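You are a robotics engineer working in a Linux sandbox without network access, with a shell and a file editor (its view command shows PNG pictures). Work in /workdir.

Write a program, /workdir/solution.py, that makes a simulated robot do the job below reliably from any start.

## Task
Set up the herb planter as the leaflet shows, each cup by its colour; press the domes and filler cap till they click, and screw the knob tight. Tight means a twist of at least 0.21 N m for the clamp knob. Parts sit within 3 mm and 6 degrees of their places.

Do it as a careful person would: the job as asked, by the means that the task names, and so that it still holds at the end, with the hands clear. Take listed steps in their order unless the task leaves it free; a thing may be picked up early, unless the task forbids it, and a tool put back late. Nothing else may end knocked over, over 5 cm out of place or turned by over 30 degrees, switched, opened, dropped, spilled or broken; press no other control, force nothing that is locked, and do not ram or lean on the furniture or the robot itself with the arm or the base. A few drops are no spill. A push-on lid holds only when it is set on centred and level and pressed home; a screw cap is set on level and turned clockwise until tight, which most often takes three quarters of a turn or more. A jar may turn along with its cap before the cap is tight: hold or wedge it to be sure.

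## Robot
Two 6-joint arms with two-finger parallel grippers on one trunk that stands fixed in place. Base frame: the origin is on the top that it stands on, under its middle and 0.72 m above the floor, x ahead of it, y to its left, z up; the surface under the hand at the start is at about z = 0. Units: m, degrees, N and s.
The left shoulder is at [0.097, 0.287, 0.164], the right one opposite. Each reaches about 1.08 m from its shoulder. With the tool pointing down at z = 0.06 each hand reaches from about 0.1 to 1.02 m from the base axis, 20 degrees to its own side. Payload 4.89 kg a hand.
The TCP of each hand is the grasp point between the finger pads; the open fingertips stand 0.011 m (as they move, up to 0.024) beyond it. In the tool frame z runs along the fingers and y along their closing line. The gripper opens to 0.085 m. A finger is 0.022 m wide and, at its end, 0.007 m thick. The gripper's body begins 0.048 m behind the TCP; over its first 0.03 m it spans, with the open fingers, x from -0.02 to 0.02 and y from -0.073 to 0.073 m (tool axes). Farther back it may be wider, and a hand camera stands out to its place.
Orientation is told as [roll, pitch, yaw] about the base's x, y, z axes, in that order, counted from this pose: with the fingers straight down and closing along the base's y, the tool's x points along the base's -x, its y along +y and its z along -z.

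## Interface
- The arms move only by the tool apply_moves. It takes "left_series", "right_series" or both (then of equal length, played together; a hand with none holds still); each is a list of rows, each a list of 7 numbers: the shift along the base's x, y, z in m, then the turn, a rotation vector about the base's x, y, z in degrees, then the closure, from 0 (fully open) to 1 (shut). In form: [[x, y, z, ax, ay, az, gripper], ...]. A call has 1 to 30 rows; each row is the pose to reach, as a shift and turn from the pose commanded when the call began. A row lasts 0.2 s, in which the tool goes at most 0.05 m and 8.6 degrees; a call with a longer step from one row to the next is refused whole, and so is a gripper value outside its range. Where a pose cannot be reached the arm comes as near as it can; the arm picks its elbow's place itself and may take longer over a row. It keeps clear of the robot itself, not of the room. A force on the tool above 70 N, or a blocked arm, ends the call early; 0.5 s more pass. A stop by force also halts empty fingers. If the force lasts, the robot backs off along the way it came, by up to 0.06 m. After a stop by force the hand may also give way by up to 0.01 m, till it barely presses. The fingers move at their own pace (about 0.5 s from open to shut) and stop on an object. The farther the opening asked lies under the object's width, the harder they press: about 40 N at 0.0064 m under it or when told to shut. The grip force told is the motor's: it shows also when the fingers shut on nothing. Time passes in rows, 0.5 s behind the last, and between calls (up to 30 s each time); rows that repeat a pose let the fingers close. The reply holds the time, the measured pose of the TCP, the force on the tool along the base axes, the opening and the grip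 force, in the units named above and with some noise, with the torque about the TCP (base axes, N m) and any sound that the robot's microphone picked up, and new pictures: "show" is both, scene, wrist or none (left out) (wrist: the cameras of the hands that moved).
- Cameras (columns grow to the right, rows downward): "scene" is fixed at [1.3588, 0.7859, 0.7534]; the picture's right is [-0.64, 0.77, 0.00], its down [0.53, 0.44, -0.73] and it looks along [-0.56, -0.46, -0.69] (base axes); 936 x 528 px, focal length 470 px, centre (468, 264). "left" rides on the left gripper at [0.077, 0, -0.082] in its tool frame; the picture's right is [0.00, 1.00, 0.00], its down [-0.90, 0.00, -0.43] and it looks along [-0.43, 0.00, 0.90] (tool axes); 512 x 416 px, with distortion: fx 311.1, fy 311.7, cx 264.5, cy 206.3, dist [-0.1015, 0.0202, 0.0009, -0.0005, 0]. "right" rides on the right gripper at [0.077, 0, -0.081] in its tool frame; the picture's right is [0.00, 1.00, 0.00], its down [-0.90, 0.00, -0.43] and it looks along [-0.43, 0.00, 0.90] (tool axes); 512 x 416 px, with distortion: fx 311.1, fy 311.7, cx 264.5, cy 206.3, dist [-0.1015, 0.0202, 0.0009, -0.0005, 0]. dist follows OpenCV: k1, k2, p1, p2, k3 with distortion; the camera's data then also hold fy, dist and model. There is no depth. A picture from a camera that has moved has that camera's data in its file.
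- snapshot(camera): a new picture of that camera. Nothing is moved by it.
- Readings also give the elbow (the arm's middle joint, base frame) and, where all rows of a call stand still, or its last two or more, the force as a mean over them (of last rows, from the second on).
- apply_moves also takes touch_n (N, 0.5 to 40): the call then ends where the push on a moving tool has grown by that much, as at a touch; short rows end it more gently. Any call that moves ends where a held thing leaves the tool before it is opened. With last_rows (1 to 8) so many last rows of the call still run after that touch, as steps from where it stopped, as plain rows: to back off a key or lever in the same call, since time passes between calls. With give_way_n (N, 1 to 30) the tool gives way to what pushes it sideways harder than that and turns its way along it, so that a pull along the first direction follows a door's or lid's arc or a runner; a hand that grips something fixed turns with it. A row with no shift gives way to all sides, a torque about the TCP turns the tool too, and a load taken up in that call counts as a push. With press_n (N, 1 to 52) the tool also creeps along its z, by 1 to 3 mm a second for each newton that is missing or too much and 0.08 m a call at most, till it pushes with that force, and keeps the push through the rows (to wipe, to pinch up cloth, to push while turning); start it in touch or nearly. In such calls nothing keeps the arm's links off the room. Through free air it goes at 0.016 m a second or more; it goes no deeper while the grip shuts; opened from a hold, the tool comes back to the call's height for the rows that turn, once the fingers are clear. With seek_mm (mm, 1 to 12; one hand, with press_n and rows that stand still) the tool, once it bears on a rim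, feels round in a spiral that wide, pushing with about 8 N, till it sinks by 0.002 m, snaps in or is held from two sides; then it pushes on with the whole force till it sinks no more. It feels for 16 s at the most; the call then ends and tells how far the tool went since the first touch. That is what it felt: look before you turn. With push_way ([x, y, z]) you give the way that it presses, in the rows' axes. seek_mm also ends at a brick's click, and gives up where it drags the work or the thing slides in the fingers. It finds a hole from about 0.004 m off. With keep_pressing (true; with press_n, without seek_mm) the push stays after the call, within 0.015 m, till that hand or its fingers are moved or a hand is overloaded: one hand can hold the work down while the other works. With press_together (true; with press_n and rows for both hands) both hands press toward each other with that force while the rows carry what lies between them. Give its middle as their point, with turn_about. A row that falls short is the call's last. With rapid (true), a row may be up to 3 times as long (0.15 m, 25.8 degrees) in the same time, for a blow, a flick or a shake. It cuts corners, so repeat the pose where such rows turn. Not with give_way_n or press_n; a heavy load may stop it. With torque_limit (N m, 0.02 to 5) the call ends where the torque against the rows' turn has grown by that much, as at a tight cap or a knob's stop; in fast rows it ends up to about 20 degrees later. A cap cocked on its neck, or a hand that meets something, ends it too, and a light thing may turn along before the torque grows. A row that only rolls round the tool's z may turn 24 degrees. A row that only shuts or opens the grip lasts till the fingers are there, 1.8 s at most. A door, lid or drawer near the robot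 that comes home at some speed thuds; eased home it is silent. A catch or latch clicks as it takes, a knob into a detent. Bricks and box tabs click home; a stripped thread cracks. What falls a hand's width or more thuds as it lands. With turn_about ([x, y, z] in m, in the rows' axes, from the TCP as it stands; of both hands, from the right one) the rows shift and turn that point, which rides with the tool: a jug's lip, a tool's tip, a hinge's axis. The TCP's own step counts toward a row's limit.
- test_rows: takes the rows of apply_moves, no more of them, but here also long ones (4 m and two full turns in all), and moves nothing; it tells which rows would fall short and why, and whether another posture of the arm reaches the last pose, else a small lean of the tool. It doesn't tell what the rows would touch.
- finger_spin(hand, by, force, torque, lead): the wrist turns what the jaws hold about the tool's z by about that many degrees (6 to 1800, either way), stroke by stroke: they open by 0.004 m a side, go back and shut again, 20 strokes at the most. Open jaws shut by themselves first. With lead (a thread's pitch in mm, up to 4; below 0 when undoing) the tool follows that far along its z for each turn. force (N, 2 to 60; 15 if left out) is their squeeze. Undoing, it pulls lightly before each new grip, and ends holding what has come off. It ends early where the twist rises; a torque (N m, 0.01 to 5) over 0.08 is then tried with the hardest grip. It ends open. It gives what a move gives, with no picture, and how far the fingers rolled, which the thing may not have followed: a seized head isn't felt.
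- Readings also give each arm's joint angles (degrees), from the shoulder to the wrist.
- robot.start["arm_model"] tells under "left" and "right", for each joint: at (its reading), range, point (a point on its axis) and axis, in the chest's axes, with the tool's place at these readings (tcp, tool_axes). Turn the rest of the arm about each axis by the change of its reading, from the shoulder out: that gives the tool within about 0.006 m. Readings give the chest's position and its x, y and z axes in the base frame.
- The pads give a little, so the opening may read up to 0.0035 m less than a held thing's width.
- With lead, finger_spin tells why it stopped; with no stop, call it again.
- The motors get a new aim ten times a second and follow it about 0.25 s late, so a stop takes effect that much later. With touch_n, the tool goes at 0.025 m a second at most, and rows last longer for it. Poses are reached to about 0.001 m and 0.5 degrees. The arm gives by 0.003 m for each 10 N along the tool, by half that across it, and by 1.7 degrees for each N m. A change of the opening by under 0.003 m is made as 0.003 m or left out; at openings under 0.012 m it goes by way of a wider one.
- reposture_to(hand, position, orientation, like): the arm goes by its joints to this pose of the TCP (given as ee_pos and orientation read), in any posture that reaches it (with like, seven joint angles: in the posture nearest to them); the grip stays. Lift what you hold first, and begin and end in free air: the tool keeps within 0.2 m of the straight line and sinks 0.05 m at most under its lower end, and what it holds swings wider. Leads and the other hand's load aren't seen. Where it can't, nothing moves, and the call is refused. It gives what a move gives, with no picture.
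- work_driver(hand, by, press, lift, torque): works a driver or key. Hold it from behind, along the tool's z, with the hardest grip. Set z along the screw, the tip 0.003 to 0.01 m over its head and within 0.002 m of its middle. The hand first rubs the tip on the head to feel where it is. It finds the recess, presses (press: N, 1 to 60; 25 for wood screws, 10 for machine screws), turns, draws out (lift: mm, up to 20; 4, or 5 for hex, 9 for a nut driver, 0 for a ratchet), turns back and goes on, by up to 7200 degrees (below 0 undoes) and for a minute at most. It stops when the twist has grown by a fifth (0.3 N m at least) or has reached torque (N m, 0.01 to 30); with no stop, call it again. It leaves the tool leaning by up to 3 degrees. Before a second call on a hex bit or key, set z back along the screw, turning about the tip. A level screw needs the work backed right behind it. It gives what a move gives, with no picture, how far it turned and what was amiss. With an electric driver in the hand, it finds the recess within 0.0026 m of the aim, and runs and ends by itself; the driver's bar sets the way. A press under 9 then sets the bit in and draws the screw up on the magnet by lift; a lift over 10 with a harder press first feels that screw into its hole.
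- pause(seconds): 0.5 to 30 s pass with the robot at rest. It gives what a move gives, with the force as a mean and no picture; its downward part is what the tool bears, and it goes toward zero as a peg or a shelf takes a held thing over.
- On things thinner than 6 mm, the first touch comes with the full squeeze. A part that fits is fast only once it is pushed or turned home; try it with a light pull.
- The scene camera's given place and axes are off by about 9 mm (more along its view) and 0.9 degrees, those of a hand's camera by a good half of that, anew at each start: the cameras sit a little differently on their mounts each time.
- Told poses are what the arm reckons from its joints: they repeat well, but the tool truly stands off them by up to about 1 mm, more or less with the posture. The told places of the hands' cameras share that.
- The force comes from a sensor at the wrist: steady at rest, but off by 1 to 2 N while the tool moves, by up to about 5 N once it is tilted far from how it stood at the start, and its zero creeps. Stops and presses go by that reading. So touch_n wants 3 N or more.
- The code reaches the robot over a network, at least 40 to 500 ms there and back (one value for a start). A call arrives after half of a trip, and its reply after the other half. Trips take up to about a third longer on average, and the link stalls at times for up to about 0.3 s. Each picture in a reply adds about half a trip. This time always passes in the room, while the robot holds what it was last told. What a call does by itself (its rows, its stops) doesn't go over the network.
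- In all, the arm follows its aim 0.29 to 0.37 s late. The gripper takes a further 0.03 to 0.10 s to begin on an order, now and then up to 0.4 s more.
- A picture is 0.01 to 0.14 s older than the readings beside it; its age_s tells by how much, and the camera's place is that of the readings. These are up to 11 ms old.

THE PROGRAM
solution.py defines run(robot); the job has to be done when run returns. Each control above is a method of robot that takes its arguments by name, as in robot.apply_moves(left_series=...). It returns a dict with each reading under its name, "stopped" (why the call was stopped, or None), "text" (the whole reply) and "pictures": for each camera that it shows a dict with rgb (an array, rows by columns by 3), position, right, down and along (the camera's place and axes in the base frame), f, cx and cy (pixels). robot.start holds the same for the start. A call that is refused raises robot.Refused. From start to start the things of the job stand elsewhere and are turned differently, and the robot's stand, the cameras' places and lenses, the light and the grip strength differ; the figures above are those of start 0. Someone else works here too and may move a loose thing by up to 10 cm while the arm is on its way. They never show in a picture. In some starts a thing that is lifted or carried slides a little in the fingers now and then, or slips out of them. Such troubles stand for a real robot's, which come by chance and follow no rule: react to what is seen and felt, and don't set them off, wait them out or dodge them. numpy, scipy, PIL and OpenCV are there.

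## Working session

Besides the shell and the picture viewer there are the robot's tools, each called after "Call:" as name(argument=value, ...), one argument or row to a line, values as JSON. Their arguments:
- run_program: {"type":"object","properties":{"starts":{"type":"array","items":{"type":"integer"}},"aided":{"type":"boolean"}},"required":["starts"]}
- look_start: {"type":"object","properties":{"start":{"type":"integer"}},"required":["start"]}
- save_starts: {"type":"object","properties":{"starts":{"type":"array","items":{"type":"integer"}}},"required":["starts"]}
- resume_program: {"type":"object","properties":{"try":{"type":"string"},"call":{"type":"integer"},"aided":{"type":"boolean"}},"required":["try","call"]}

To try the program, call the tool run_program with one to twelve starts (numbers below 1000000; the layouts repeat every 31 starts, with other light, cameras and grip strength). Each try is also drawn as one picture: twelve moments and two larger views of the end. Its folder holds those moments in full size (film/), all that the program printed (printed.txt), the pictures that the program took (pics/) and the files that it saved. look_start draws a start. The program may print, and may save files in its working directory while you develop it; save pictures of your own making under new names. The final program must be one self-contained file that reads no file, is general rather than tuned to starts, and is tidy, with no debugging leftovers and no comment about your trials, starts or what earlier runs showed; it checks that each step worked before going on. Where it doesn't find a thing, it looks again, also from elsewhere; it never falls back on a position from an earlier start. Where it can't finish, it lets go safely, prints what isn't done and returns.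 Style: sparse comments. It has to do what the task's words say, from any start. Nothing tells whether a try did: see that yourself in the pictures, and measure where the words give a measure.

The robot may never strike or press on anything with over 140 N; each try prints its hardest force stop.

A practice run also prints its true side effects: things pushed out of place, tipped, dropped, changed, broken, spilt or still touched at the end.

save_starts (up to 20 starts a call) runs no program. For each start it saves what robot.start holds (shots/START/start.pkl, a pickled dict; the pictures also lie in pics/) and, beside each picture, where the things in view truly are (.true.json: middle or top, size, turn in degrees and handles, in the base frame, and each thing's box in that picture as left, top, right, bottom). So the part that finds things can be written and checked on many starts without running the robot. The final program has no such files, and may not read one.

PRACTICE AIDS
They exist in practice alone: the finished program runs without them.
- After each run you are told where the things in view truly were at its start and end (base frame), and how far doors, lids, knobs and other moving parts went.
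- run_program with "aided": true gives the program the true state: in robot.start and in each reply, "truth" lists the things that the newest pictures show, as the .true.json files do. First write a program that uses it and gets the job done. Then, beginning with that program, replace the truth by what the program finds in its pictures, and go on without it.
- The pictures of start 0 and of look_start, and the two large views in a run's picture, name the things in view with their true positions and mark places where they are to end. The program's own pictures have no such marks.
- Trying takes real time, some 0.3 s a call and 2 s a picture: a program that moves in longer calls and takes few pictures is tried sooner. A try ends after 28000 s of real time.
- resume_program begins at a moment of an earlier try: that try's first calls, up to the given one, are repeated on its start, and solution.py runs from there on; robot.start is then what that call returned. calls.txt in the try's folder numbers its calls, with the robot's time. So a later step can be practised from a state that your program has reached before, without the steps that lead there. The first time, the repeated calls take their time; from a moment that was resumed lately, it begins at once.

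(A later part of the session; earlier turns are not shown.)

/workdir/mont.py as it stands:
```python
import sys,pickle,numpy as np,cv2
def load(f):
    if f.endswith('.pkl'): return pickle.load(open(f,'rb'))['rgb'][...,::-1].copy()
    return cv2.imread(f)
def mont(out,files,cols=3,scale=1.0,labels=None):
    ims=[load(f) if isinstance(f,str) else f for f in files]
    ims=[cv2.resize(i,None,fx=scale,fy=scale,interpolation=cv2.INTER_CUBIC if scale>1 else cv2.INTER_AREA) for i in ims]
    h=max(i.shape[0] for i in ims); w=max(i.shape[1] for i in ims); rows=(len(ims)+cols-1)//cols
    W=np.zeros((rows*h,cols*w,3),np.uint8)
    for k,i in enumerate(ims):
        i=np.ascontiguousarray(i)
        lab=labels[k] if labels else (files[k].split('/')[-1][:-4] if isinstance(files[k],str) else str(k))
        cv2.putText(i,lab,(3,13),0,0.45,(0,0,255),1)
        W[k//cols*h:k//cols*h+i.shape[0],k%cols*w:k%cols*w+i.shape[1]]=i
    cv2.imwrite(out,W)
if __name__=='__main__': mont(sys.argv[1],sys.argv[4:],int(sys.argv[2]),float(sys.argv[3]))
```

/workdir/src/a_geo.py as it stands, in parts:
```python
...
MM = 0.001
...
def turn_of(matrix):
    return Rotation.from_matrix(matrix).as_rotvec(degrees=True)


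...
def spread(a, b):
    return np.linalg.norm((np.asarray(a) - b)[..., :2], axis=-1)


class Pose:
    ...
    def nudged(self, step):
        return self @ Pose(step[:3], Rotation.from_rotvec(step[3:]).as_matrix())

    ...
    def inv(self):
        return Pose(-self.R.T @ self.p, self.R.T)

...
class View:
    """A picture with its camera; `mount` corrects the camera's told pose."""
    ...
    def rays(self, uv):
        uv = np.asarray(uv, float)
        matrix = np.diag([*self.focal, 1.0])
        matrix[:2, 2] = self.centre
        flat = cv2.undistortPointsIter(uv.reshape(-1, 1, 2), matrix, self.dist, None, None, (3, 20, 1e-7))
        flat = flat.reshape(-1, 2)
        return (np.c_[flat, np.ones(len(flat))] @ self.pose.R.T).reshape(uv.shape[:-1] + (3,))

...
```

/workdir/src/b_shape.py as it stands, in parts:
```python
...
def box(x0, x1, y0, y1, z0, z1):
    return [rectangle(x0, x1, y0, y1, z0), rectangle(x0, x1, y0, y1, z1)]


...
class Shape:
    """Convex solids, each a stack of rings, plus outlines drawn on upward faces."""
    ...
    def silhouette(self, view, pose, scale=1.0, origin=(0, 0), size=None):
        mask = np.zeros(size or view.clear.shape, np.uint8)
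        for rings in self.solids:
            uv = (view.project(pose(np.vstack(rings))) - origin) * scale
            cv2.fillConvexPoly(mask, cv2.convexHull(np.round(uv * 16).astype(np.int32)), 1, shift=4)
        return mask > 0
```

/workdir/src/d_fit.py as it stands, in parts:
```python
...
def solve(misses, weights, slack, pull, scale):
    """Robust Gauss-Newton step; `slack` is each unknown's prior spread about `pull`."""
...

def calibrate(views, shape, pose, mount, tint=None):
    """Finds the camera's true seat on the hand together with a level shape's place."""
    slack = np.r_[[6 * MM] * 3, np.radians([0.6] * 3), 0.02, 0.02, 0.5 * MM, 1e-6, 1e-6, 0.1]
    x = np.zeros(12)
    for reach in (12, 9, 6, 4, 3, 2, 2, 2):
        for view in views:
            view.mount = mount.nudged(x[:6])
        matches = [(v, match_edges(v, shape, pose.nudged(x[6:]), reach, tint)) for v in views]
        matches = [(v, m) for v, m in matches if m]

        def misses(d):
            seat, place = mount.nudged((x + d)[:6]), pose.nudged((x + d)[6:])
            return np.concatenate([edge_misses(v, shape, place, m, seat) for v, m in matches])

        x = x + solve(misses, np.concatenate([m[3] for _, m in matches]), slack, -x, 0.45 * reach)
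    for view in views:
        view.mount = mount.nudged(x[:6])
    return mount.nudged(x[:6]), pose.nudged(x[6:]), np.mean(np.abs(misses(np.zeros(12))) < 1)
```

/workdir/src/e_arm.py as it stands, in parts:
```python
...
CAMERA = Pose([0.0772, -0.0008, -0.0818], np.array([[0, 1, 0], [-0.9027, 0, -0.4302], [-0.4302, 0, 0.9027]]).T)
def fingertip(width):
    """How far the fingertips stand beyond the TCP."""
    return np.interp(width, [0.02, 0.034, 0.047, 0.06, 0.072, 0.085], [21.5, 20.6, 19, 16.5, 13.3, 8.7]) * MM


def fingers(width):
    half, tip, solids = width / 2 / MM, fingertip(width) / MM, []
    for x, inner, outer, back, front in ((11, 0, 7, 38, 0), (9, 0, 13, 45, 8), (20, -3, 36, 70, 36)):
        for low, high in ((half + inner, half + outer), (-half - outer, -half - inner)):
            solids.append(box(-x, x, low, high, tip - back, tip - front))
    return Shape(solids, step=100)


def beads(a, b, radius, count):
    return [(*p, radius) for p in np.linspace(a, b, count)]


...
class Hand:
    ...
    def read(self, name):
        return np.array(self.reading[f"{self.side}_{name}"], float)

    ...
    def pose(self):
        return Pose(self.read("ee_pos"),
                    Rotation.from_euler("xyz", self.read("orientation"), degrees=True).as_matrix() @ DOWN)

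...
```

Call:
run_program(
  starts=[24,25,26,27,28,29,30,31,34,42],
)

```text
start 24: the program ran to its end; ended at 51 s after 16 calls; force stops 0; side effects: none; picture: runs/010_start24/film.png
truly, at the start (base frame, m): planter tank middle [0.508, 0.41, 0.04], turned 43.0 degrees; water pump middle [0.575, 0.216, 0.029], turned 53.0 degrees; planter deck middle [0.24, 0.195, 0.021], turned -127.0 degrees; purple pod cup middle [0.817, 0.595, 0.036], turned 45.0 degrees; seed pellet middle [0.834, 0.777, 0.031], turned 21.0 degrees; yellow pod cup middle [0.748, 0.474, 0.036], turned 164.0 degrees; seed pellet middle [0.824, 0.494, 0.039], turned 45.0 degrees; orange pod cup middle [0.985, 0.676, 0.028], turned -170.0 degrees; seed pellet middle [0.871, 0.541, 0.039], turned 45.0 degrees; blue pod cup middle [0.77, 0.548, 0.036], turned 45.0 degrees; seed pellet middle [0.94, 0.43, 0.031], turned 26.0 degrees; level stick middle [0.726, 0.389, 0.007], turned -70.0 degrees; lamp post middle [0.463, 0.153, 0.108], turned 51.0 degrees; grow lamp middle [0.43, 0.04, 0.017], turned 51.0 degrees; clear dome middle [0.613, 0.306, 0.018], turned -102.0 degrees; clear dome middle [0.758, 0.723, 0.022], turned 0.0 degrees
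truly, at the end (base frame, m): planter tank middle [0.508, 0.41, 0.04], turned 43.0 degrees; water pump middle [0.575, 0.216, 0.029], turned 53.0 degrees; planter deck middle [0.24, 0.195, 0.021], turned -127.0 degrees; purple pod cup middle [0.817, 0.595, 0.036], turned 45.0 degrees; seed pellet middle [0.834, 0.777, 0.031], turned 21.0 degrees; yellow pod cup middle [0.748, 0.474, 0.036], turned 164.0 degrees; seed pellet middle [0.824, 0.494, 0.039], turned 45.0 degrees; orange pod cup middle [0.985, 0.676, 0.028], turned -170.0 degrees; seed pellet middle [0.871, 0.541, 0.039], turned 45.0 degrees; blue pod cup middle [0.77, 0.548, 0.036], turned 45.0 degrees; seed pellet middle [0.94, 0.43, 0.031], turned 26.0 degrees; level stick middle [0.726, 0.389, 0.007], turned -70.0 degrees; grow lamp middle [0.43, 0.04, 0.017], turned 51.0 degrees; clear dome middle [0.613, 0.306, 0.018], turned -102.0 degrees; clear dome middle [0.758, 0.723, 0.022], turned 0.0 degrees; clear dome middle [0.707, 0.579, 0.026], turned -98.0 degrees

start 25: the program ran to its end; ended at 47 s after 16 calls; force stops 0; side effects: none; picture: runs/010_start25/film.png
truly, at the start (base frame, m): planter tank middle [0.546, 0.349, 0.04], turned 41.0 degrees; water pump middle [0.711, 0.579, 0.029], turned 56.0 degrees; planter deck middle [0.265, 0.135, 0.023], turned 89.0 degrees; purple pod cup middle [0.888, 0.524, 0.036], turned 45.0 degrees; seed pellet middle [0.967, 0.647, 0.031], turned 159.0 degrees; yellow pod cup middle [0.794, 0.43, 0.036], turned 45.0 degrees; seed pellet middle [0.895, 0.423, 0.039], turned 45.0 degrees; orange pod cup middle [0.934, 0.57, 0.036], turned 45.0 degrees; seed pellet middle [0.941, 0.47, 0.039], turned 45.0 degrees; blue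 pod cup middle [0.841, 0.477, 0.036], turned 45.0 degrees; seed pellet middle [1.017, 0.614, 0.031], turned 19.0 degrees; level stick middle [0.804, 0.317, 0.007], turned -20.0 degrees; lamp post middle [0.499, 0.115, 0.108], turned 45.0 degrees; grow lamp middle [0.457, -0.061, 0.017], turned -178.0 degrees; clear dome middle [0.692, 0.175, 0.018], turned 82.0 degrees; clear dome middle [0.85, 0.629, 0.026], turned 150.0 degrees
truly, at the end (base frame, m): planter tank middle [0.546, 0.349, 0.04], turned 41.0 degrees; water pump middle [0.711, 0.579, 0.029], turned 56.0 degrees; planter deck middle [0.265, 0.135, 0.023], turned 89.0 degrees; purple pod cup middle [0.888, 0.524, 0.036], turned 45.0 degrees; seed pellet middle [0.967, 0.647, 0.031], turned 159.0 degrees; yellow pod cup middle [0.794, 0.43, 0.036], turned 45.0 degrees; seed pellet middle [0.895, 0.423, 0.039], turned 45.0 degrees; orange pod cup middle [0.934, 0.57, 0.036], turned 45.0 degrees; seed pellet middle [0.941, 0.47, 0.039], turned 45.0 degrees; blue pod cup middle [0.841, 0.477, 0.036], turned 45.0 degrees; seed pellet middle [1.017, 0.614, 0.031], turned 19.0 degrees; level stick middle [0.804, 0.317, 0.007], turned -20.0 degrees; lamp post middle [0.499, 0.115, 0.108], turned 45.0 degrees; grow lamp middle [0.457, -0.061, 0.017], turned -178.0 degrees; clear dome middle [0.692, 0.175, 0.018], turned 82.0 degrees; clear dome middle [0.85, 0.629, 0.026], turned 150.0 degrees

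start 26: the program ran to its end; ended at 47 s after 16 calls; force stops 0; side effects: none; picture: runs/010_start26/film.png
truly, at the start (base frame, m): planter tank middle [0.494, 0.333, 0.04], turned 40.0 degrees; water pump middle [0.67, 0.464, 0.037], turned -168.0 degrees; planter deck middle [0.204, 0.096, 0.023], turned -131.0 degrees; purple pod cup middle [0.817, 0.524, 0.036], turned 45.0 degrees; seed pellet middle [0.644, 0.143, 0.031], turned 96.0 degrees; yellow pod cup middle [0.72, 0.387, 0.036], turned 37.0 degrees; seed pellet middle [0.824, 0.423, 0.039], turned 45.0 degrees; orange pod cup middle [0.825, 0.696, 0.028], turned 138.0 degrees; seed pellet middle [0.871, 0.47, 0.039], turned 45.0 degrees; blue pod cup middle [0.77, 0.477, 0.036], turned 45.0 degrees; seed pellet middle [0.806, 0.253, 0.031], turned 12.0 degrees; level stick middle [0.738, 0.263, 0.007], turned 47.0 degrees; lamp post middle [0.415, 0.098, 0.108], turned 52.0 degrees; grow lamp middle [0.384, -0.015, 0.017], turned 52.0 degrees; clear dome middle [0.668, 0.206, 0.018], turned 34.0 degrees; clear dome middle [0.559, 0.525, 0.018], turned -103.0 degrees
truly, at the end (base frame, m): planter tank middle [0.494, 0.333, 0.04], turned 40.0 degrees; water pump middle [0.67, 0.464, 0.037], turned -168.0 degrees; planter deck middle [0.204, 0.096, 0.023], turned -131.0 degrees; purple pod cup middle [0.817, 0.524, 0.036], turned 45.0 degrees; seed pellet middle [0.644, 0.143, 0.031], turned 96.0 degrees; yellow pod cup middle [0.72, 0.387, 0.036], turned 37.0 degrees; seed pellet middle [0.824, 0.423, 0.039], turned 45.0 degrees; orange pod cup middle [0.825, 0.696, 0.028], turned 138.0 degrees; seed pellet middle [0.871, 0.47, 0.039], turned 45.0 degrees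; blue pod cup middle [0.77, 0.477, 0.036], turned 45.0 degrees; seed pellet middle [0.806, 0.253, 0.031], turned 12.0 degrees; level stick middle [0.738, 0.263, 0.007], turned 47.0 degrees; lamp post middle [0.415, 0.098, 0.108], turned 52.0 degrees; grow lamp middle [0.384, -0.015, 0.017], turned 52.0 degrees; clear dome middle [0.668, 0.206, 0.018], turned 34.0 degrees; clear dome middle [0.559, 0.525, 0.018], turned -103.0 degrees

start 27: the program ran to its end; ended at 43 s after 16 calls; force stops 0; side effects: none; picture: runs/010_start27/film.png
truly, at the start (base frame, m): planter tank middle [0.572, 0.434, 0.04], turned 48.0 degrees; water pump middle [0.634, 0.302, 0.029], turned 141.0 degrees; planter deck middle [0.282, 0.162, 0.023], turned -125.0 degrees; purple pod cup middle [0.888, 0.594, 0.036], turned 45.0 degrees; seed pellet middle [0.734, 0.324, 0.031], turned -119.0 degrees; yellow pod cup middle [0.754, 0.406, 0.028], turned -81.0 degrees; seed pellet middle [0.895, 0.494, 0.039], turned 45.0 degrees; orange pod cup middle [0.934, 0.641, 0.036], turned 45.0 degrees; seed pellet middle [0.941, 0.541, 0.039], turned 45.0 degrees; blue pod cup middle [0.841, 0.548, 0.036], turned 45.0 degrees; seed pellet middle [0.792, 0.523, 0.039], turned -65.0 degrees; level stick middle [0.918, 0.779, 0.007], turned -91.0 degrees; lamp post middle [0.496, 0.152, 0.108], turned 49.0 degrees; grow lamp middle [0.459, 0.041, 0.017], turned 49.0 degrees; clear dome middle [1.044, 0.611, 0.022], turned 170.0 degrees; clear dome middle [0.822, 0.314, 0.018], turned 1.0 degrees
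truly, at the end (base frame, m): planter tank middle [0.572, 0.434, 0.04], turned 48.0 degrees; water pump middle [0.634, 0.302, 0.029], turned 141.0 degrees; planter deck middle [0.282, 0.162, 0.023], turned -125.0 degrees; purple pod cup middle [0.888, 0.594, 0.036], turned 45.0 degrees; seed pellet middle [0.734, 0.324, 0.031], turned -119.0 degrees; yellow pod cup middle [0.754, 0.406, 0.028], turned -81.0 degrees; seed pellet middle [0.895, 0.494, 0.039], turned 45.0 degrees; orange pod cup middle [0.934, 0.641, 0.036], turned 45.0 degrees; seed pellet middle [0.941, 0.541, 0.039], turned 45.0 degrees; blue pod cup middle [0.841, 0.548, 0.036], turned 45.0 degrees; seed pellet middle [0.792, 0.523, 0.039], turned -65.0 degrees; level stick middle [0.918, 0.779, 0.007], turned -91.0 degrees; lamp post middle [0.496, 0.152, 0.108], turned 49.0 degrees; grow lamp middle [0.459, 0.041, 0.017], turned 49.0 degrees; clear dome middle [1.044, 0.611, 0.022], turned 170.0 degrees; clear dome middle [0.822, 0.314, 0.018], turned 1.0 degrees

start 28: the program ran to its end; ended at 43 s after 16 calls; force stops 0; side effects: none; picture: runs/010_start28/film.png
truly, at the start (base frame, m): planter tank middle [0.583, 0.365, 0.04], turned 53.0 degrees; water pump middle [0.758, 0.512, 0.037], turned 51.0 degrees; planter deck middle [0.328, 0.107, 0.023], turned -32.0 degrees; purple pod cup middle [0.888, 0.524, 0.036], turned 45.0 degrees; seed pellet middle [0.919, 0.38, 0.039], turned -133.0 degrees; yellow pod cup middle [0.794, 0.43, 0.036], turned 45.0 degrees; seed pellet middle [0.895, 0.423, 0.039], turned 45.0 degrees; orange pod cup middle [0.786, 0.737, 0.028], turned -59.0 degrees; seed pellet middle [0.941, 0.47, 0.039], turned 45.0 degrees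; blue pod cup middle [0.841, 0.477, 0.036], turned 45.0 degrees; seed pellet middle [0.944, 0.75, 0.031], turned -66.0 degrees; level stick middle [0.871, 0.252, 0.007], turned -112.0 degrees; lamp post middle [0.534, 0.06, 0.108], turned 45.0 degrees; grow lamp middle [0.489, -0.048, 0.017], turned 45.0 degrees; clear dome middle [1.008, 0.358, 0.023], turned 23.0 degrees; clear dome middle [1.031, 0.455, 0.026], turned -111.0 degrees
truly, at the end (base frame, m): planter tank middle [0.583, 0.365, 0.04], turned 53.0 degrees; water pump middle [0.758, 0.512, 0.037], turned 51.0 degrees; planter deck middle [0.328, 0.107, 0.023], turned -32.0 degrees; purple pod cup middle [0.888, 0.524, 0.036], turned 45.0 degrees; seed pellet middle [0.919, 0.38, 0.039], turned -133.0 degrees; yellow pod cup middle [0.794, 0.43, 0.036], turned 45.0 degrees; seed pellet middle [0.895, 0.423, 0.039], turned 45.0 degrees; orange pod cup middle [0.786, 0.737, 0.028], turned -59.0 degrees; seed pellet middle [0.941, 0.47, 0.039], turned 45.0 degrees; blue pod cup middle [0.841, 0.477, 0.036], turned 45.0 degrees; seed pellet middle [0.944, 0.75, 0.031], turned -66.0 degrees; level stick middle [0.871, 0.252, 0.007], turned -112.0 degrees; lamp post middle [0.534, 0.06, 0.108], turned 45.0 degrees; grow lamp middle [0.489, -0.048, 0.017], turned 45.0 degrees; clear dome middle [1.008, 0.358, 0.023], turned 23.0 degrees; clear dome middle [1.031, 0.455, 0.026], turned -111.0 degrees

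start 29: the program ran to its end; ended at 56 s after 16 calls; force stops 0; side effects: none; picture: runs/010_start29/film.png
truly, at the start (base frame, m): planter tank middle [0.579, 0.422, 0.04], turned 50.0 degrees; water pump middle [0.595, 0.211, 0.029], turned -9.0 degrees; planter deck middle [0.302, 0.092, 0.023], turned 42.0 degrees; purple pod cup middle [0.898, 0.612, 0.036], turned -35.0 degrees; seed pellet middle [0.802, 0.253, 0.031], turned 122.0 degrees; yellow pod cup middle [0.794, 0.501, 0.036], turned 45.0 degrees; seed pellet middle [0.895, 0.494, 0.039], turned 45.0 degrees; orange pod cup middle [0.858, 0.789, 0.028], turned 9.0 degrees; seed pellet middle [0.941, 0.541, 0.039], turned 45.0 degrees; blue pod cup middle [0.841, 0.548, 0.036], turned 45.0 degrees; seed pellet middle [0.934, 0.36, 0.031], turned -167.0 degrees; level stick middle [0.76, 0.379, 0.007], turned 135.0 degrees; lamp post middle [0.513, 0.146, 0.108], turned 51.0 degrees; grow lamp middle [0.48, 0.034, 0.017], turned 51.0 degrees; clear dome middle [0.81, 0.342, 0.018], turned 32.0 degrees; clear dome middle [1.074, 0.539, 0.026], turned -173.0 degrees
truly, at the end (base frame, m): planter tank middle [0.579, 0.422, 0.04], turned 50.0 degrees; water pump middle [0.595, 0.211, 0.029], turned -9.0 degrees; planter deck middle [0.302, 0.092, 0.023], turned 42.0 degrees; purple pod cup middle [0.898, 0.612, 0.036], turned -35.0 degrees; seed pellet middle [0.802, 0.253, 0.031], turned 122.0 degrees; yellow pod cup middle [0.794, 0.501, 0.036], turned 45.0 degrees; seed pellet middle [0.895, 0.494, 0.039], turned 45.0 degrees; orange pod cup middle [0.858, 0.789, 0.028], turned 9.0 degrees; seed pellet middle [0.941, 0.541, 0.039], turned 45.0 degrees; blue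 pod cup middle [0.841, 0.548, 0.036], turned 45.0 degrees; seed pellet middle [0.934, 0.36, 0.031], turned -167.0 degrees; level stick middle [0.76, 0.379, 0.007], turned 135.0 degrees; lamp post middle [0.513, 0.146, 0.108], turned 51.0 degrees; grow lamp middle [0.48, 0.034, 0.017], turned 51.0 degrees; clear dome middle [0.81, 0.342, 0.018], turned 32.0 degrees; clear dome middle [1.074, 0.539, 0.026], turned -173.0 degrees

start 30: the program ran to its end; ended at 47 s after 16 calls; force stops 0; side effects: none; picture: runs/010_start30/film.png
truly, at the start (base frame, m): planter tank middle [0.493, 0.339, 0.04], turned -137.0 degrees; water pump middle [0.927, 0.378, 0.037], turned 128.0 degrees; planter deck middle [0.281, 0.115, 0.023], turned 135.0 degrees; purple pod cup middle [0.817, 0.524, 0.036], turned 45.0 degrees; seed pellet middle [1.067, 0.583, 0.031], turned 176.0 degrees; yellow pod cup middle [0.693, 0.34, 0.028], turned 152.0 degrees; seed pellet middle [0.824, 0.423, 0.039], turned 45.0 degrees; orange pod cup middle [0.712, 0.636, 0.019], turned 78.0 degrees; seed pellet middle [0.871, 0.47, 0.039], turned 45.0 degrees; blue pod cup middle [0.77, 0.477, 0.036], turned 45.0 degrees; seed pellet middle [0.905, 0.691, 0.031], turned 57.0 degrees; level stick middle [0.772, 0.248, 0.007], turned 69.0 degrees; lamp post middle [0.462, 0.076, 0.108], turned 50.0 degrees; grow lamp middle [0.428, -0.036, 0.017], turned 50.0 degrees; clear dome middle [0.56, 0.19, 0.018], turned 4.0 degrees; clear dome middle [0.663, 0.149, 0.018], turned -114.0 degrees
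truly, at the end (base frame, m): planter tank middle [0.493, 0.339, 0.04], turned -137.0 degrees; water pump middle [0.927, 0.378, 0.037], turned 128.0 degrees; planter deck middle [0.281, 0.115, 0.023], turned 135.0 degrees; purple pod cup middle [0.817, 0.524, 0.036], turned 45.0 degrees; seed pellet middle [1.067, 0.583, 0.031], turned 176.0 degrees; yellow pod cup middle [0.693, 0.34, 0.028], turned 152.0 degrees; seed pellet middle [0.824, 0.423, 0.039], turned 45.0 degrees; orange pod cup middle [0.712, 0.636, 0.019], turned 78.0 degrees; seed pellet middle [0.871, 0.47, 0.039], turned 45.0 degrees; blue pod cup middle [0.77, 0.477, 0.036], turned 45.0 degrees; seed pellet middle [0.905, 0.691, 0.031], turned 57.0 degrees; level stick middle [0.772, 0.248, 0.007], turned 69.0 degrees; lamp post middle [0.462, 0.076, 0.108], turned 50.0 degrees; grow lamp middle [0.428, -0.036, 0.017], turned 50.0 degrees; clear dome middle [0.56, 0.19, 0.018], turned 4.0 degrees; clear dome middle [0.663, 0.149, 0.018], turned -114.0 degrees

start 31: the program ran to its end; ended at 50 s after 16 calls; force stops 0; side effects: none; picture: runs/010_start31/film.png
truly, at the start (base frame, m): planter tank middle [0.583, 0.348, 0.04], turned 46.0 degrees; water pump middle [1.01, 0.69, 0.029], turned -10.0 degrees; planter deck middle [0.365, 0.098, 0.023], turned 52.0 degrees; purple pod cup middle [0.888, 0.524, 0.036], turned 45.0 degrees; seed pellet middle [0.893, 0.307, 0.039], turned 89.0 degrees; yellow pod cup middle [0.782, 0.444, 0.036], turned -34.0 degrees; seed pellet middle [0.895, 0.423, 0.039], turned 45.0 degrees; orange pod cup middle [1.055, 0.546, 0.018], turned -41.0 degrees; seed pellet middle [0.941, 0.47, 0.039], turned 45.0 degrees;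 blue pod cup middle [0.841, 0.477, 0.036], turned 45.0 degrees; seed pellet middle [0.884, 0.243, 0.031], turned -64.0 degrees; level stick middle [0.876, 0.707, 0.007], turned -39.0 degrees; lamp post middle [0.502, 0.103, 0.108], turned 52.0 degrees; grow lamp middle [0.471, -0.01, 0.017], turned 52.0 degrees; clear dome middle [0.801, 0.313, 0.018], turned 103.0 degrees; clear dome middle [1.128, 0.564, 0.018], turned -163.0 degrees
truly, at the end (base frame, m): planter tank middle [0.583, 0.348, 0.04], turned 46.0 degrees; water pump middle [1.01, 0.69, 0.029], turned -10.0 degrees; planter deck middle [0.365, 0.098, 0.023], turned 52.0 degrees; purple pod cup middle [0.888, 0.524, 0.036], turned 45.0 degrees; seed pellet middle [0.893, 0.307, 0.039], turned 89.0 degrees; yellow pod cup middle [0.782, 0.444, 0.036], turned -34.0 degrees; seed pellet middle [0.895, 0.423, 0.039], turned 45.0 degrees; orange pod cup middle [1.055, 0.546, 0.018], turned -41.0 degrees; seed pellet middle [0.941, 0.47, 0.039], turned 45.0 degrees; blue pod cup middle [0.841, 0.477, 0.036], turned 45.0 degrees; seed pellet middle [0.884, 0.243, 0.031], turned -64.0 degrees; level stick middle [0.876, 0.707, 0.007], turned -39.0 degrees; lamp post middle [0.502, 0.103, 0.108], turned 52.0 degrees; grow lamp middle [0.471, -0.01, 0.017], turned 52.0 degrees; clear dome middle [0.801, 0.313, 0.018], turned 103.0 degrees; clear dome middle [1.128, 0.564, 0.018], turned -163.0 degrees

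start 34: the program ran to its end; ended at 46 s after 16 calls; force stops 0; side effects: none; picture: runs/010_start34/film.png
truly, at the start (base frame, m): planter tank middle [0.545, 0.357, 0.04], turned 45.0 degrees; water pump middle [0.929, 0.324, 0.037], turned 110.0 degrees; planter deck middle [0.3, 0.076, 0.023], turned 7.0 degrees; purple pod cup middle [0.888, 0.524, 0.036], turned 45.0 degrees; seed pellet middle [0.847, 0.722, 0.031], turned -135.0 degrees; yellow pod cup middle [0.729, 0.404, 0.019], turned 87.0 degrees; seed pellet middle [0.895, 0.423, 0.039], turned 45.0 degrees; orange pod cup middle [1.0, 0.612, 0.028], turned -96.0 degrees; seed pellet middle [0.941, 0.47, 0.039], turned 45.0 degrees; blue pod cup middle [0.842, 0.464, 0.036], turned -67.0 degrees; seed pellet middle [1.089, 0.596, 0.031], turned 129.0 degrees; level stick middle [1.043, 0.403, 0.011], turned 61.0 degrees; lamp post middle [0.522, 0.055, 0.108], turned 41.0 degrees; grow lamp middle [0.47, -0.05, 0.017], turned 41.0 degrees; clear dome middle [0.681, 0.275, 0.018], turned -159.0 degrees; clear dome middle [0.782, 0.222, 0.018], turned 0.0 degrees
truly, at the end (base frame, m): planter tank middle [0.545, 0.357, 0.04], turned 45.0 degrees; water pump middle [0.929, 0.324, 0.037], turned 110.0 degrees; planter deck middle [0.3, 0.076, 0.023], turned 7.0 degrees; purple pod cup middle [0.888, 0.524, 0.036], turned 45.0 degrees; seed pellet middle [0.847, 0.722, 0.031], turned -135.0 degrees; yellow pod cup middle [0.729, 0.404, 0.019], turned 87.0 degrees; seed pellet middle [0.895, 0.423, 0.039], turned 45.0 degrees; orange pod cup middle [1.0, 0.612, 0.028], turned -96.0 degrees; seed pellet middle [0.941, 0.47, 0.039], turned 45.0 degrees; blue pod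 cup middle [0.842, 0.464, 0.036], turned -67.0 degrees; seed pellet middle [1.089, 0.596, 0.031], turned 129.0 degrees; level stick middle [1.043, 0.403, 0.011], turned 61.0 degrees; lamp post middle [0.522, 0.055, 0.108], turned 41.0 degrees; grow lamp middle [0.47, -0.05, 0.017], turned 41.0 degrees; clear dome middle [0.681, 0.275, 0.018], turned -159.0 degrees; clear dome middle [0.782, 0.222, 0.018], turned 0.0 degrees

start 42: the program ran to its end; ended at 48 s after 16 calls; force stops 0; side effects: none; picture: runs/010_start42/film.png
truly, at the start (base frame, m): planter tank middle [0.579, 0.364, 0.04], turned 40.0 degrees; water pump middle [0.965, 0.425, 0.037], turned -137.0 degrees; planter deck middle [0.352, 0.119, 0.023], turned 56.0 degrees; purple pod cup middle [0.888, 0.524, 0.036], turned 45.0 degrees; seed pellet middle [0.827, 0.614, 0.039], turned -96.0 degrees; yellow pod cup middle [0.651, 0.583, 0.028], turned 8.0 degrees; seed pellet middle [0.895, 0.423, 0.039], turned 45.0 degrees; orange pod cup middle [1.022, 0.585, 0.019], turned 143.0 degrees; seed pellet middle [0.941, 0.47, 0.039], turned 45.0 degrees; blue pod cup middle [0.841, 0.477, 0.036], turned 45.0 degrees; seed pellet middle [1.119, 0.504, 0.031], turned -18.0 degrees; level stick middle [1.006, 0.627, 0.007], turned -19.0 degrees; lamp post middle [0.517, 0.118, 0.108], turned 52.0 degrees; grow lamp middle [0.486, 0.005, 0.017], turned 52.0 degrees; clear dome middle [0.973, 0.318, 0.022], turned -175.0 degrees; clear dome middle [0.821, 0.799, 0.018], turned -90.0 degrees
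truly, at the end (base frame, m): planter tank middle [0.579, 0.364, 0.04], turned 40.0 degrees; water pump middle [0.965, 0.425, 0.037], turned -137.0 degrees; planter deck middle [0.352, 0.119, 0.023], turned 56.0 degrees; purple pod cup middle [0.888, 0.524, 0.036], turned 45.0 degrees; seed pellet middle [0.827, 0.614, 0.039], turned -96.0 degrees; yellow pod cup middle [0.651, 0.583, 0.028], turned 8.0 degrees; seed pellet middle [0.895, 0.423, 0.039], turned 45.0 degrees; orange pod cup middle [1.022, 0.585, 0.019], turned 143.0 degrees; seed pellet middle [0.941, 0.47, 0.039], turned 45.0 degrees; blue pod cup middle [0.841, 0.477, 0.036], turned 45.0 degrees; seed pellet middle [1.119, 0.504, 0.031], turned -18.0 degrees; level stick middle [1.006, 0.627, 0.007], turned -19.0 degrees; lamp post middle [0.517, 0.118, 0.108], turned 52.0 degrees; grow lamp middle [0.486, 0.005, 0.017], turned 52.0 degrees; clear dome middle [0.973, 0.318, 0.022], turned -175.0 degrees; clear dome middle [0.821, 0.799, 0.018], turned -90.0 degrees
```

```bash
cd /workdir
cat > src/f_see.py <<'E'


# ---------------------------------------------------------------- camera calibration

def landmarks(view, sift):
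    grey = cv2.cvtColor(view.rgb.astype(np.uint8), cv2.COLOR_RGB2GRAY)
    keys, codes = sift.detectAndCompute(grey, cv2.erode((view.clear * 255).astype(np.uint8), np.ones((13, 13))))
    if len(keys) < 2:
        return None
    return view.rays([k.pt for k in keys]) @ view.pose.R, codes


def calibrate(views):
    """The camera's true seat on the hand: the one under which rays to the same landmark meet."""
    sift = cv2.SIFT_create(700, 3, 0.012, 10, 1.6, True)
    seen = [(v.told, *m) for v in views for m in [landmarks(v, sift)] if m]
    pairs = [(i, j, seen[i][1][m.queryIdx], seen[j][1][m.trainIdx])
             for i in range(len(seen)) for j in range(i) if 0.03 < spread(seen[i][0].p, seen[j][0].p) < 0.5
             for m, n in cv2.BFMatcher().knnMatch(seen[i][2], seen[j][2], k=2) if m.distance < 0.72 * n.distance]
    first, second, ray_a, ray_b = map(np.array, zip(*pairs))

    def misses(x):
        cameras = [told.nudged(x) for told, _, _ in seen]
        p, R = np.array([c.p for c in cameras]), np.array([c.R for c in cameras])
        a, b = np.einsum("nij,nj->ni", R[first], ray_a), np.einsum("nij,nj->ni", R[second], ray_b)
        across_a, across_b = np.cross(p[first] - p[second], a), np.cross(p[first] - p[second], b)
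        return views[0].focal[0] * np.sum(across_a * b, 1) / np.sqrt(np.sum(across_a ** 2 + across_b ** 2, 1))

    x, slack = np.zeros(6), np.r_[[6 * MM] * 3, np.radians([0.7] * 3)]
    for scale in (6, 4, 2.5, 1.5, 1, 0.7, 0.5):
        x = x + solve(lambda d: misses(x + d), np.ones(len(first)), slack, -x, scale)
    return Pose().nudged(x), int(np.sum(np.abs(misses(x)) < 0.7))
E
python - <<'E'
s=open('/workdir/src/d_fit.py').read()
open('/workdir/src/d_fit.py','w').write(s[:s.index('\n\ndef calibrate')])
E
cat >> dev.py <<'E'
STARTS=list(range(32))+[34,42]
def raw(s): return pickle.load(open(glob.glob(f'/workdir/runs/0[01][089]_start{s}/survey.pkl')[0],'rb'))
def truth(s):
    out=[]
    for f in glob.glob(f'/workdir/shots/{s%31}/**/*.true.json',recursive=True):
        for t in json.load(open(f))['things']:
            if not any(o['centre']==t['centre'] for o in out): out.append(t)
    return out
def old_mask(v):
    m=np.ones(v.clear.shape,np.uint8)
    cv2.fillPoly(m,[np.array([[0,416],[0,290],[50,290],[120,235],[165,235],[175,290],[135,385],[380,385],[350,290],[355,235],[400,235],[470,300],[512,300],[512,416]])],0)
    m[:2]=0;m[-2:]=0;m[:,:2]=0;m[:,-2:]=0
    v.clear=m.astype(np.float32); return v
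E
cat > v/t.py <<'E'
exec(open('dev.py').read())
import time
M={}
for s in STARTS:
    d=raw(s); vs=[old_mask(View(p)) for p in d['pics']]; t=time.time()
    m,n=calibrate(vs); t=time.time()-t; m2,n2=calibrate(vs[::2]+vs[1:2]);  p=d['pics'][0]
    T=Pose(p['ee'],p['R']); c=T.inv@vs[0].told
    M[s]=(m.p,m.R)
    print(s,n,(m.p*1000).round(1),turn_of(m.R).round(2),'half',n2,((m2.p-m.p)*1000).round(1),'%.1fs'%t,'f',round(p['f']),round(p['cx']),round(p['cy']),'true cam',((c@m).p*1000).round(1),turn_of((c@m).R@CAMERA.R.T).round(1))
pickle.dump(M,open('mounts.pkl','wb'))
E
python v/t.py
```

```text
0 333 [-9.4 -1.8  5.2] [-0.49  0.44 -0.3 ] half 74 [ 3.4  3.4 -3.2] 0.5s f 311 264 206 true cam [ 76.3 -10.3 -76.4] [-0.3 -0.5 -0.4]
1 329 [ 9.   2.8 -2.2] [ 0.25  0.29 -0.29] half 65 [-3.5 -3.9  2.3] 0.5s f 311 264 206 true cam [ 75.6   8.2 -85.2] [-0.1  0.3 -0.5]
2 378 [ 8.4 -3.1  3.1] [ 0.19 -0.11 -0.02] half 99 [-0.1  1.3 -1.8] 0.5s f 311 264 206 true cam [ 78.5   7.7 -77.8] [0.1 0.2 0.1]
3 321 [-5.4  3.2  1.2] [-0.41 -0.09 -0.45] half 88 [ 0.4  0.2 -0.4] 0.5s f 311 264 206 true cam [ 73.5  -6.2 -81.7] [ 0.3 -0.4 -0.5]
4 365 [ 3.4 -4.7  1.9] [-0.    0.    0.43] half 83 [-0.6  1.7 -1.5] 0.5s f 311 264 206 true cam [ 80.5   2.2 -78. ] [-0.1 -0.   0.4]
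5 326 [5.2 7.2 6.5] [ 0.43 -0.23  0.59] half 39 [-2.1 -4.6 -5.5] 0.5s f 311 264 206 true cam [ 68.4   4.6 -79. ] [-0.1  0.5  0.5]
6 455 [ 5.2  2.1 -3.4] [ 0.29 -0.17  0.24] half 110 [-0.7 -1.4  2.3] 0.5s f 311 264 206 true cam [ 76.8   4.4 -85.8] [0.  0.3 0.2]
7 289 [ 4.1  5.5 -3.7] [-0.83 -0.25 -0.12] half 64 [-2.7 -2.6  4.3] 0.5s f 311 264 206 true cam [ 73.6   3.1 -87.5] [ 0.2 -0.8 -0.1]
8 305 [ 2.1 -2.8 -5.7] [0.03 0.   0.18] half 72 [-1.1 -0.4  1.9] 0.5s f 311 264 206 true cam [ 81.9   1.2 -85.8] [-0.1  0.   0.1]
9 394 [-1.3 -3.6  8.2] [ 0.26  0.25 -0.03] half 96 [ 0.7  3.9 -6. ] 0.5s f 311 264 206 true cam [ 77.1  -2.3 -72.9] [-0.3  0.3 -0.1]
10 287 [ 3.9  0.8 -1.2] [-0.49 -0.29 -0.3 ] half 66 [-2.2  0.3  2.7] 0.6s f 311 264 206 true cam [ 77.    3.1 -83.4] [ 0.5 -0.5 -0.1]
11 409 [2.6 3.9 0.4] [ 0.18  0.56 -0.02] half 96 [-0.2 -2.1  1.5] 0.5s f 311 264 206 true cam [ 73.7   1.9 -83. ] [-0.6  0.1 -0.3]
12 421 [ 2.8  3.6 -3.6] [0.23 0.12 0.1 ] half 85 [-0.6 -1.8  2.8] 0.5s f 311 264 206 true cam [ 75.8   1.8 -86.7] [-0.2  0.2  0. ]
13 360 [ 2.8 -2.6 12.1] [ 0.48 -0.05 -0.45] half 55 [  0.8   3.1 -11. ] 0.5s f 311 264 206 true cam [ 74.    2.1 -69.9] [ 0.2  0.5 -0.5]
14 400 [ 2.2  1.3 -1.3] [-0.4   0.06 -0.03] half 86 [-0.9 -0.2  0.6] 0.5s f 311 264 206 true cam [ 76.6   1.8 -83.7] [-0.  -0.3 -0. ]
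15 493 [ 5.6  4.8 -0.5] [-0.24 -0.2  -0.11] half 86 [-1.6 -1.7  2.2] 0.5s f 311 264 206 true cam [ 73.2   4.9 -84.3] [ 0.2 -0.2 -0. ]
16 437 [-2.7  4.5  6.6] [-0.24 -0.43  0.41] half 116 [ 0.2  0.9 -2.8] 0.5s f 311 264 206 true cam [ 70.2  -3.1 -77.9] [ 0.2 -0.2  0.6]
17 392 [-1.4  3.6 -0. ] [-0.41  0.19 -0.38] half 70 [-0.2 -0.4  0.9] 0.5s f 311 264 206 true cam [ 74.1  -2.2 -83.5] [ 0.  -0.4 -0.3]
18 605 [-3.5 -0.9 -1.8] [-0.64 -0.1   0.24] half 119 [-0.4  1.1  0.4] 0.5s f 311 264 206 true cam [ 78.8  -4.4 -83. ] [-0.1 -0.5  0.3]
19 545 [ 2.5  3.2 -1.2] [-0.37 -0.05 -0.58] half 104 [-1.1 -1.8  2.4] 0.5s f 311 264 206 true cam [ 74.9   2.  -84. ] [ 0.3 -0.4 -0.4]
20 560 [  1.2  -5.6 -12.8] [-0.42  0.06 -0.21] half 99 [-1.9  1.5  7.5] 0.5s f 311 264 206 true cam [ 86.7   0.3 -89. ] [ 0.1 -0.5 -0.3]
21 437 [-2.6  1.9 -1.5] [-0.46  0.4  -0.25] half 98 [ 0.3 -1.3  1.8] 0.5s f 311 264 206 true cam [ 76.   -3.4 -83.9] [-0.2 -0.5 -0.4]
22 534 [-1.4 -3.1 -0.3] [-0.11  0.58 -0.31] half 85 [ 0.4  0.7 -0.5] 0.5s f 311 264 206 true cam [ 80.2  -2.1 -80.7] [-0.3 -0.2 -0.4]
23 519 [ 2.8  1.3 -7.2] [ 0.86  0.46 -0.4 ] half 123 [-0.1 -3.   4.2] 0.5s f 311 264 206 true cam [ 79.4   2.  -89.2] [-0.2  0.8 -0.6]
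24 502 [ 0.2 -3.4 -4.2] [ 0.08  0.07 -0.72] half 117 [ 0.3 -1.   2.2] 0.5s f 311 264 206 true cam [ 81.9  -0.5 -84.1] [ 0.2  0.1 -0.6]
25 444 [3.1 0.7 5. ] [-0.52 -0.51 -0.82] half 66 [-2.6  2.6 -2.5] 0.5s f 311 264 206 true cam [ 74.4   2.4 -77.5] [ 0.8 -0.5 -0.5]
26 500 [ 3.6 -3.8  5.6] [ 0.26  0.02 -0.03] half 87 [ 1.1  3.1 -6.5] 0.5s f 311 264 206 true cam [ 78.4   2.7 -75.1] [-0.   0.3 -0. ]
27 536 [ 2.4  2.4 -0.8] [-0.73  0.45 -0.34] half 137 [ 0.  -0.5  1.3] 0.5s f 311 264 206 true cam [ 75.3   1.7 -83.3] [-0.3 -0.7 -0.5]
28 423 [ 2.1 -0.6  9.9] [ 0.11 -0.21 -0.21] half 72 [-0.9  2.6 -7.9] 0.5s f 311 264 206 true cam [ 73.6   1.7 -72.6] [ 0.3  0.  -0.1]
29 481 [-3.4 -0.9 10.5] [ 0.15 -0.34  0.41] half 99 [ 0.2  3.4 -7.1] 0.5s f 311 264 206 true cam [ 73.5  -4.3 -71.6] [0.1 0.2 0.4]
30 480 [ 1.9 -1.1  1.9] [-0.05  0.39  0.16] half 100 [-0.3  0.   0. ] 0.5s f 311 264 206 true cam [ 77.2   0.9 -79.6] [-0.4 -0.  -0.1]
31 659 [ 6.   1.4 -2.6] [-0.06  0.08 -0.04] half 115 [-1.3 -0.3  1.7] 0.6s f 311 264 206 true cam [ 76.9   5.2 -84.9] [-0.  -0.1 -0. ]
34 617 [ 0.4  0.4 -6.5] [ 0.52 -0.15 -0.64] half 114 [-1.1 -2.6  4.2] 0.5s f 311 264 206 true cam [ 79.4  -0.1 -87.8] [ 0.4  0.5 -0.4]
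42 491 [-0.5  0.5 -6.5] [-0.15 -0.02 -0.55] half 89 [-0.2 -1.2  3.5] 0.6s f 311 264 206 true cam [ 79.5  -1.2 -87.9] [ 0.3 -0.2 -0.4]
```

```bash
cd /workdir; python - <<'E'
s=open('src/e_arm.py').read()
a=s.index('def fingers(width)'); b=s.index('def beads')
s=s[:a]+'''def fingers(width):
    """What the hand's own camera sees of the gripper."""
    half, tip, solids = width / 2 / MM, fingertip(width) / MM, [box(-19, 19, -38, 38, -70, -47)]
    for x, inner, outer, back, front in ((11, 0, 7, 38, 0), (9, 0, 13, 45, 8), (14, 0, 22, 50, 33),
                                         (20, -12, 36, 75, 42)):
        for low, high in ((half + inner, half + outer), (-half - outer, -half - inner)):
            solids.append(box(-x, x, low, high, tip - back, tip - front))
    return Shape(solids, step=100)


'''+s[b:]
open('src/e_arm.py','w').write(s)
E
cat >> dev.py <<'E'
def survey(s):
    d=raw(s); m=Pose(*pickle.load(open('/workdir/mounts.pkl','rb'))[s]); vs=[]
    for p in d['pics']:
        v=View(p,m); k=fingers(p['w']).silhouette(v,Pose(p['ee'],p['R']))
        v.clear=(~ndimage.binary_dilation(k,iterations=4)).astype(np.float32); v.clear[[0,-1]]=0; v.clear[:,[0,-1]]=0; vs.append(v)
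    return vs
E
cat > v/t.py <<'E'
exec(open('dev.py').read())
ims=[]
for s in (7,20,13,0):
    v=survey(s)[3]; im=v.rgb[...,::-1].copy(); im[v.clear==0]=im[v.clear==0]*.7+[0,0,70]; ims.append(im.astype(np.uint8)[190:])
for f in sorted(glob.glob('runs/006_start26/g*.pkl'))[1::2][:4]:
    p=pickle.load(open(f,'rb')); v=View(p,Pose(*pickle.load(open('mounts.pkl','rb'))[26])); T=v.told@CAMERA.inv
    k=ndimage.binary_dilation(fingers(p['w']).silhouette(v,T),iterations=4); im=v.rgb[...,::-1].copy(); im[k]=im[k]*.7+[0,0,70]; ims.append(im.astype(np.uint8)[190:])
mont('v/m.png',ims,4,.9)
E
python v/t.py
```

```text
Traceback (most recent call last):
  File "/workdir/v/t.py", line 7, in <module>
    k=ndimage.binary_dilation(fingers(p['w']).silhouette(v,T),iterations=4); im=v.rgb[...,::-1].copy(); im[k]=im[k]*.7+[0,0,70]; ims.append(im.astype(np.uint8)[190:])
                                      ~^^^^^
KeyError: 'w'
```

View /workdir/v/m.png

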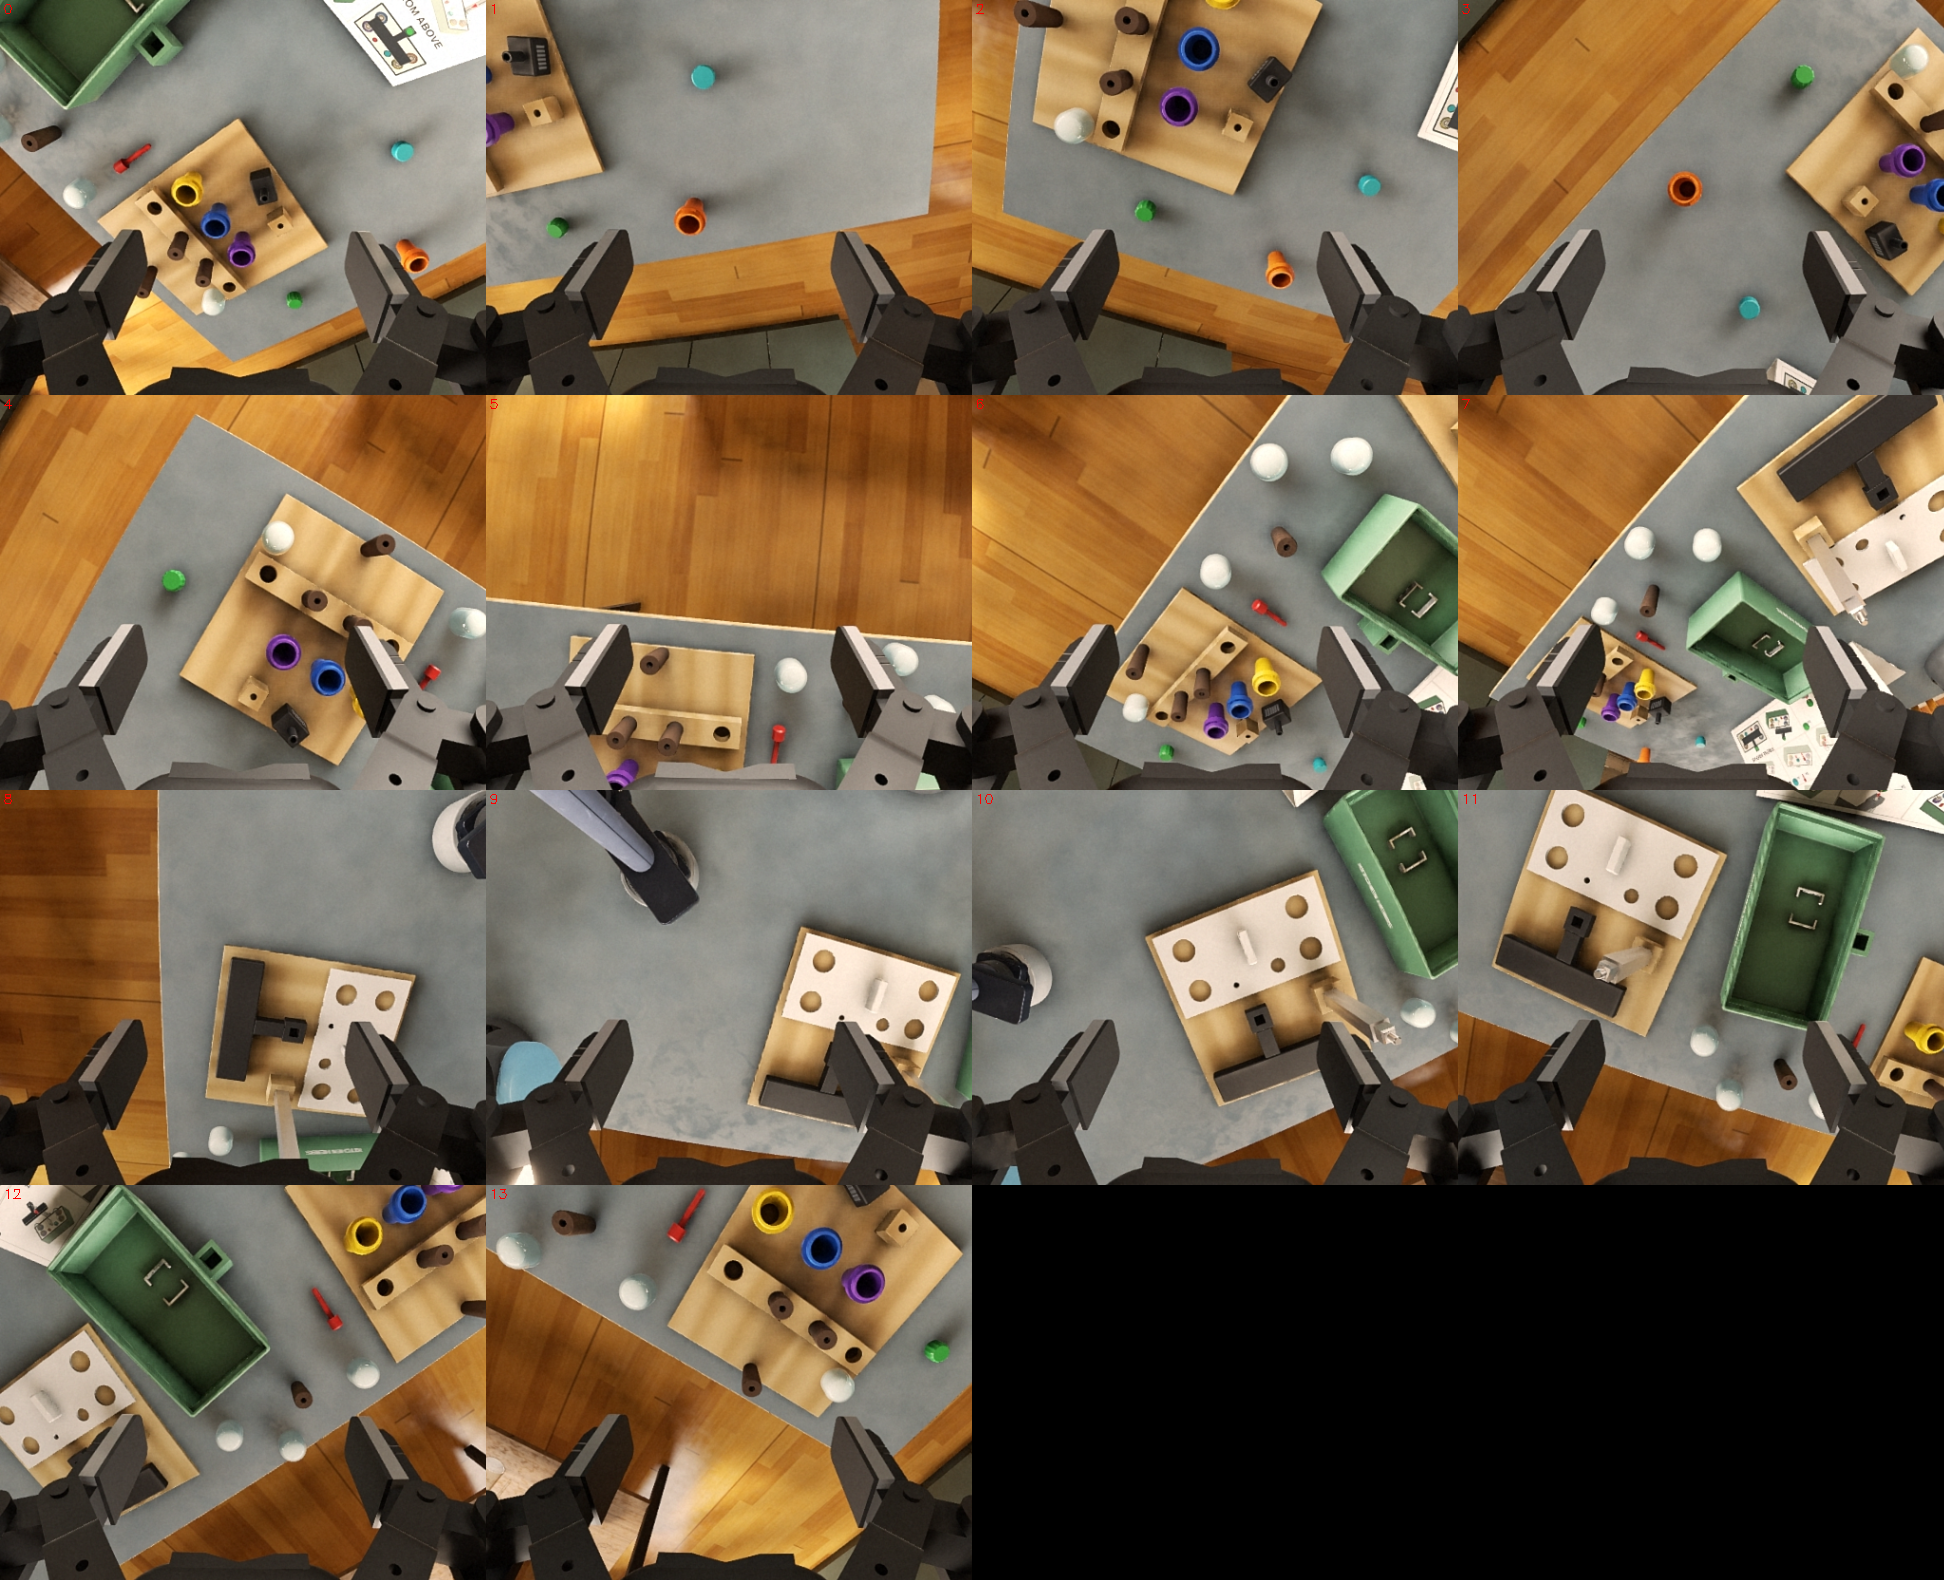

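```bash
cd /workdir; rm v/m.png; sed -i "s#sorted(glob.glob('runs/006_start26/g\*.pkl'))\[1::2\]\[:4\]#['runs/007_start26/%s.pkl'%n for n in ('deck_held','yellow_held','pelblue_held','pump_done')]#; s#T=v.told@CAMERA.inv#T=Pose(p['ee'],p['R'])#" v/t.py; python v/t.py
```

```text
(no output)
```

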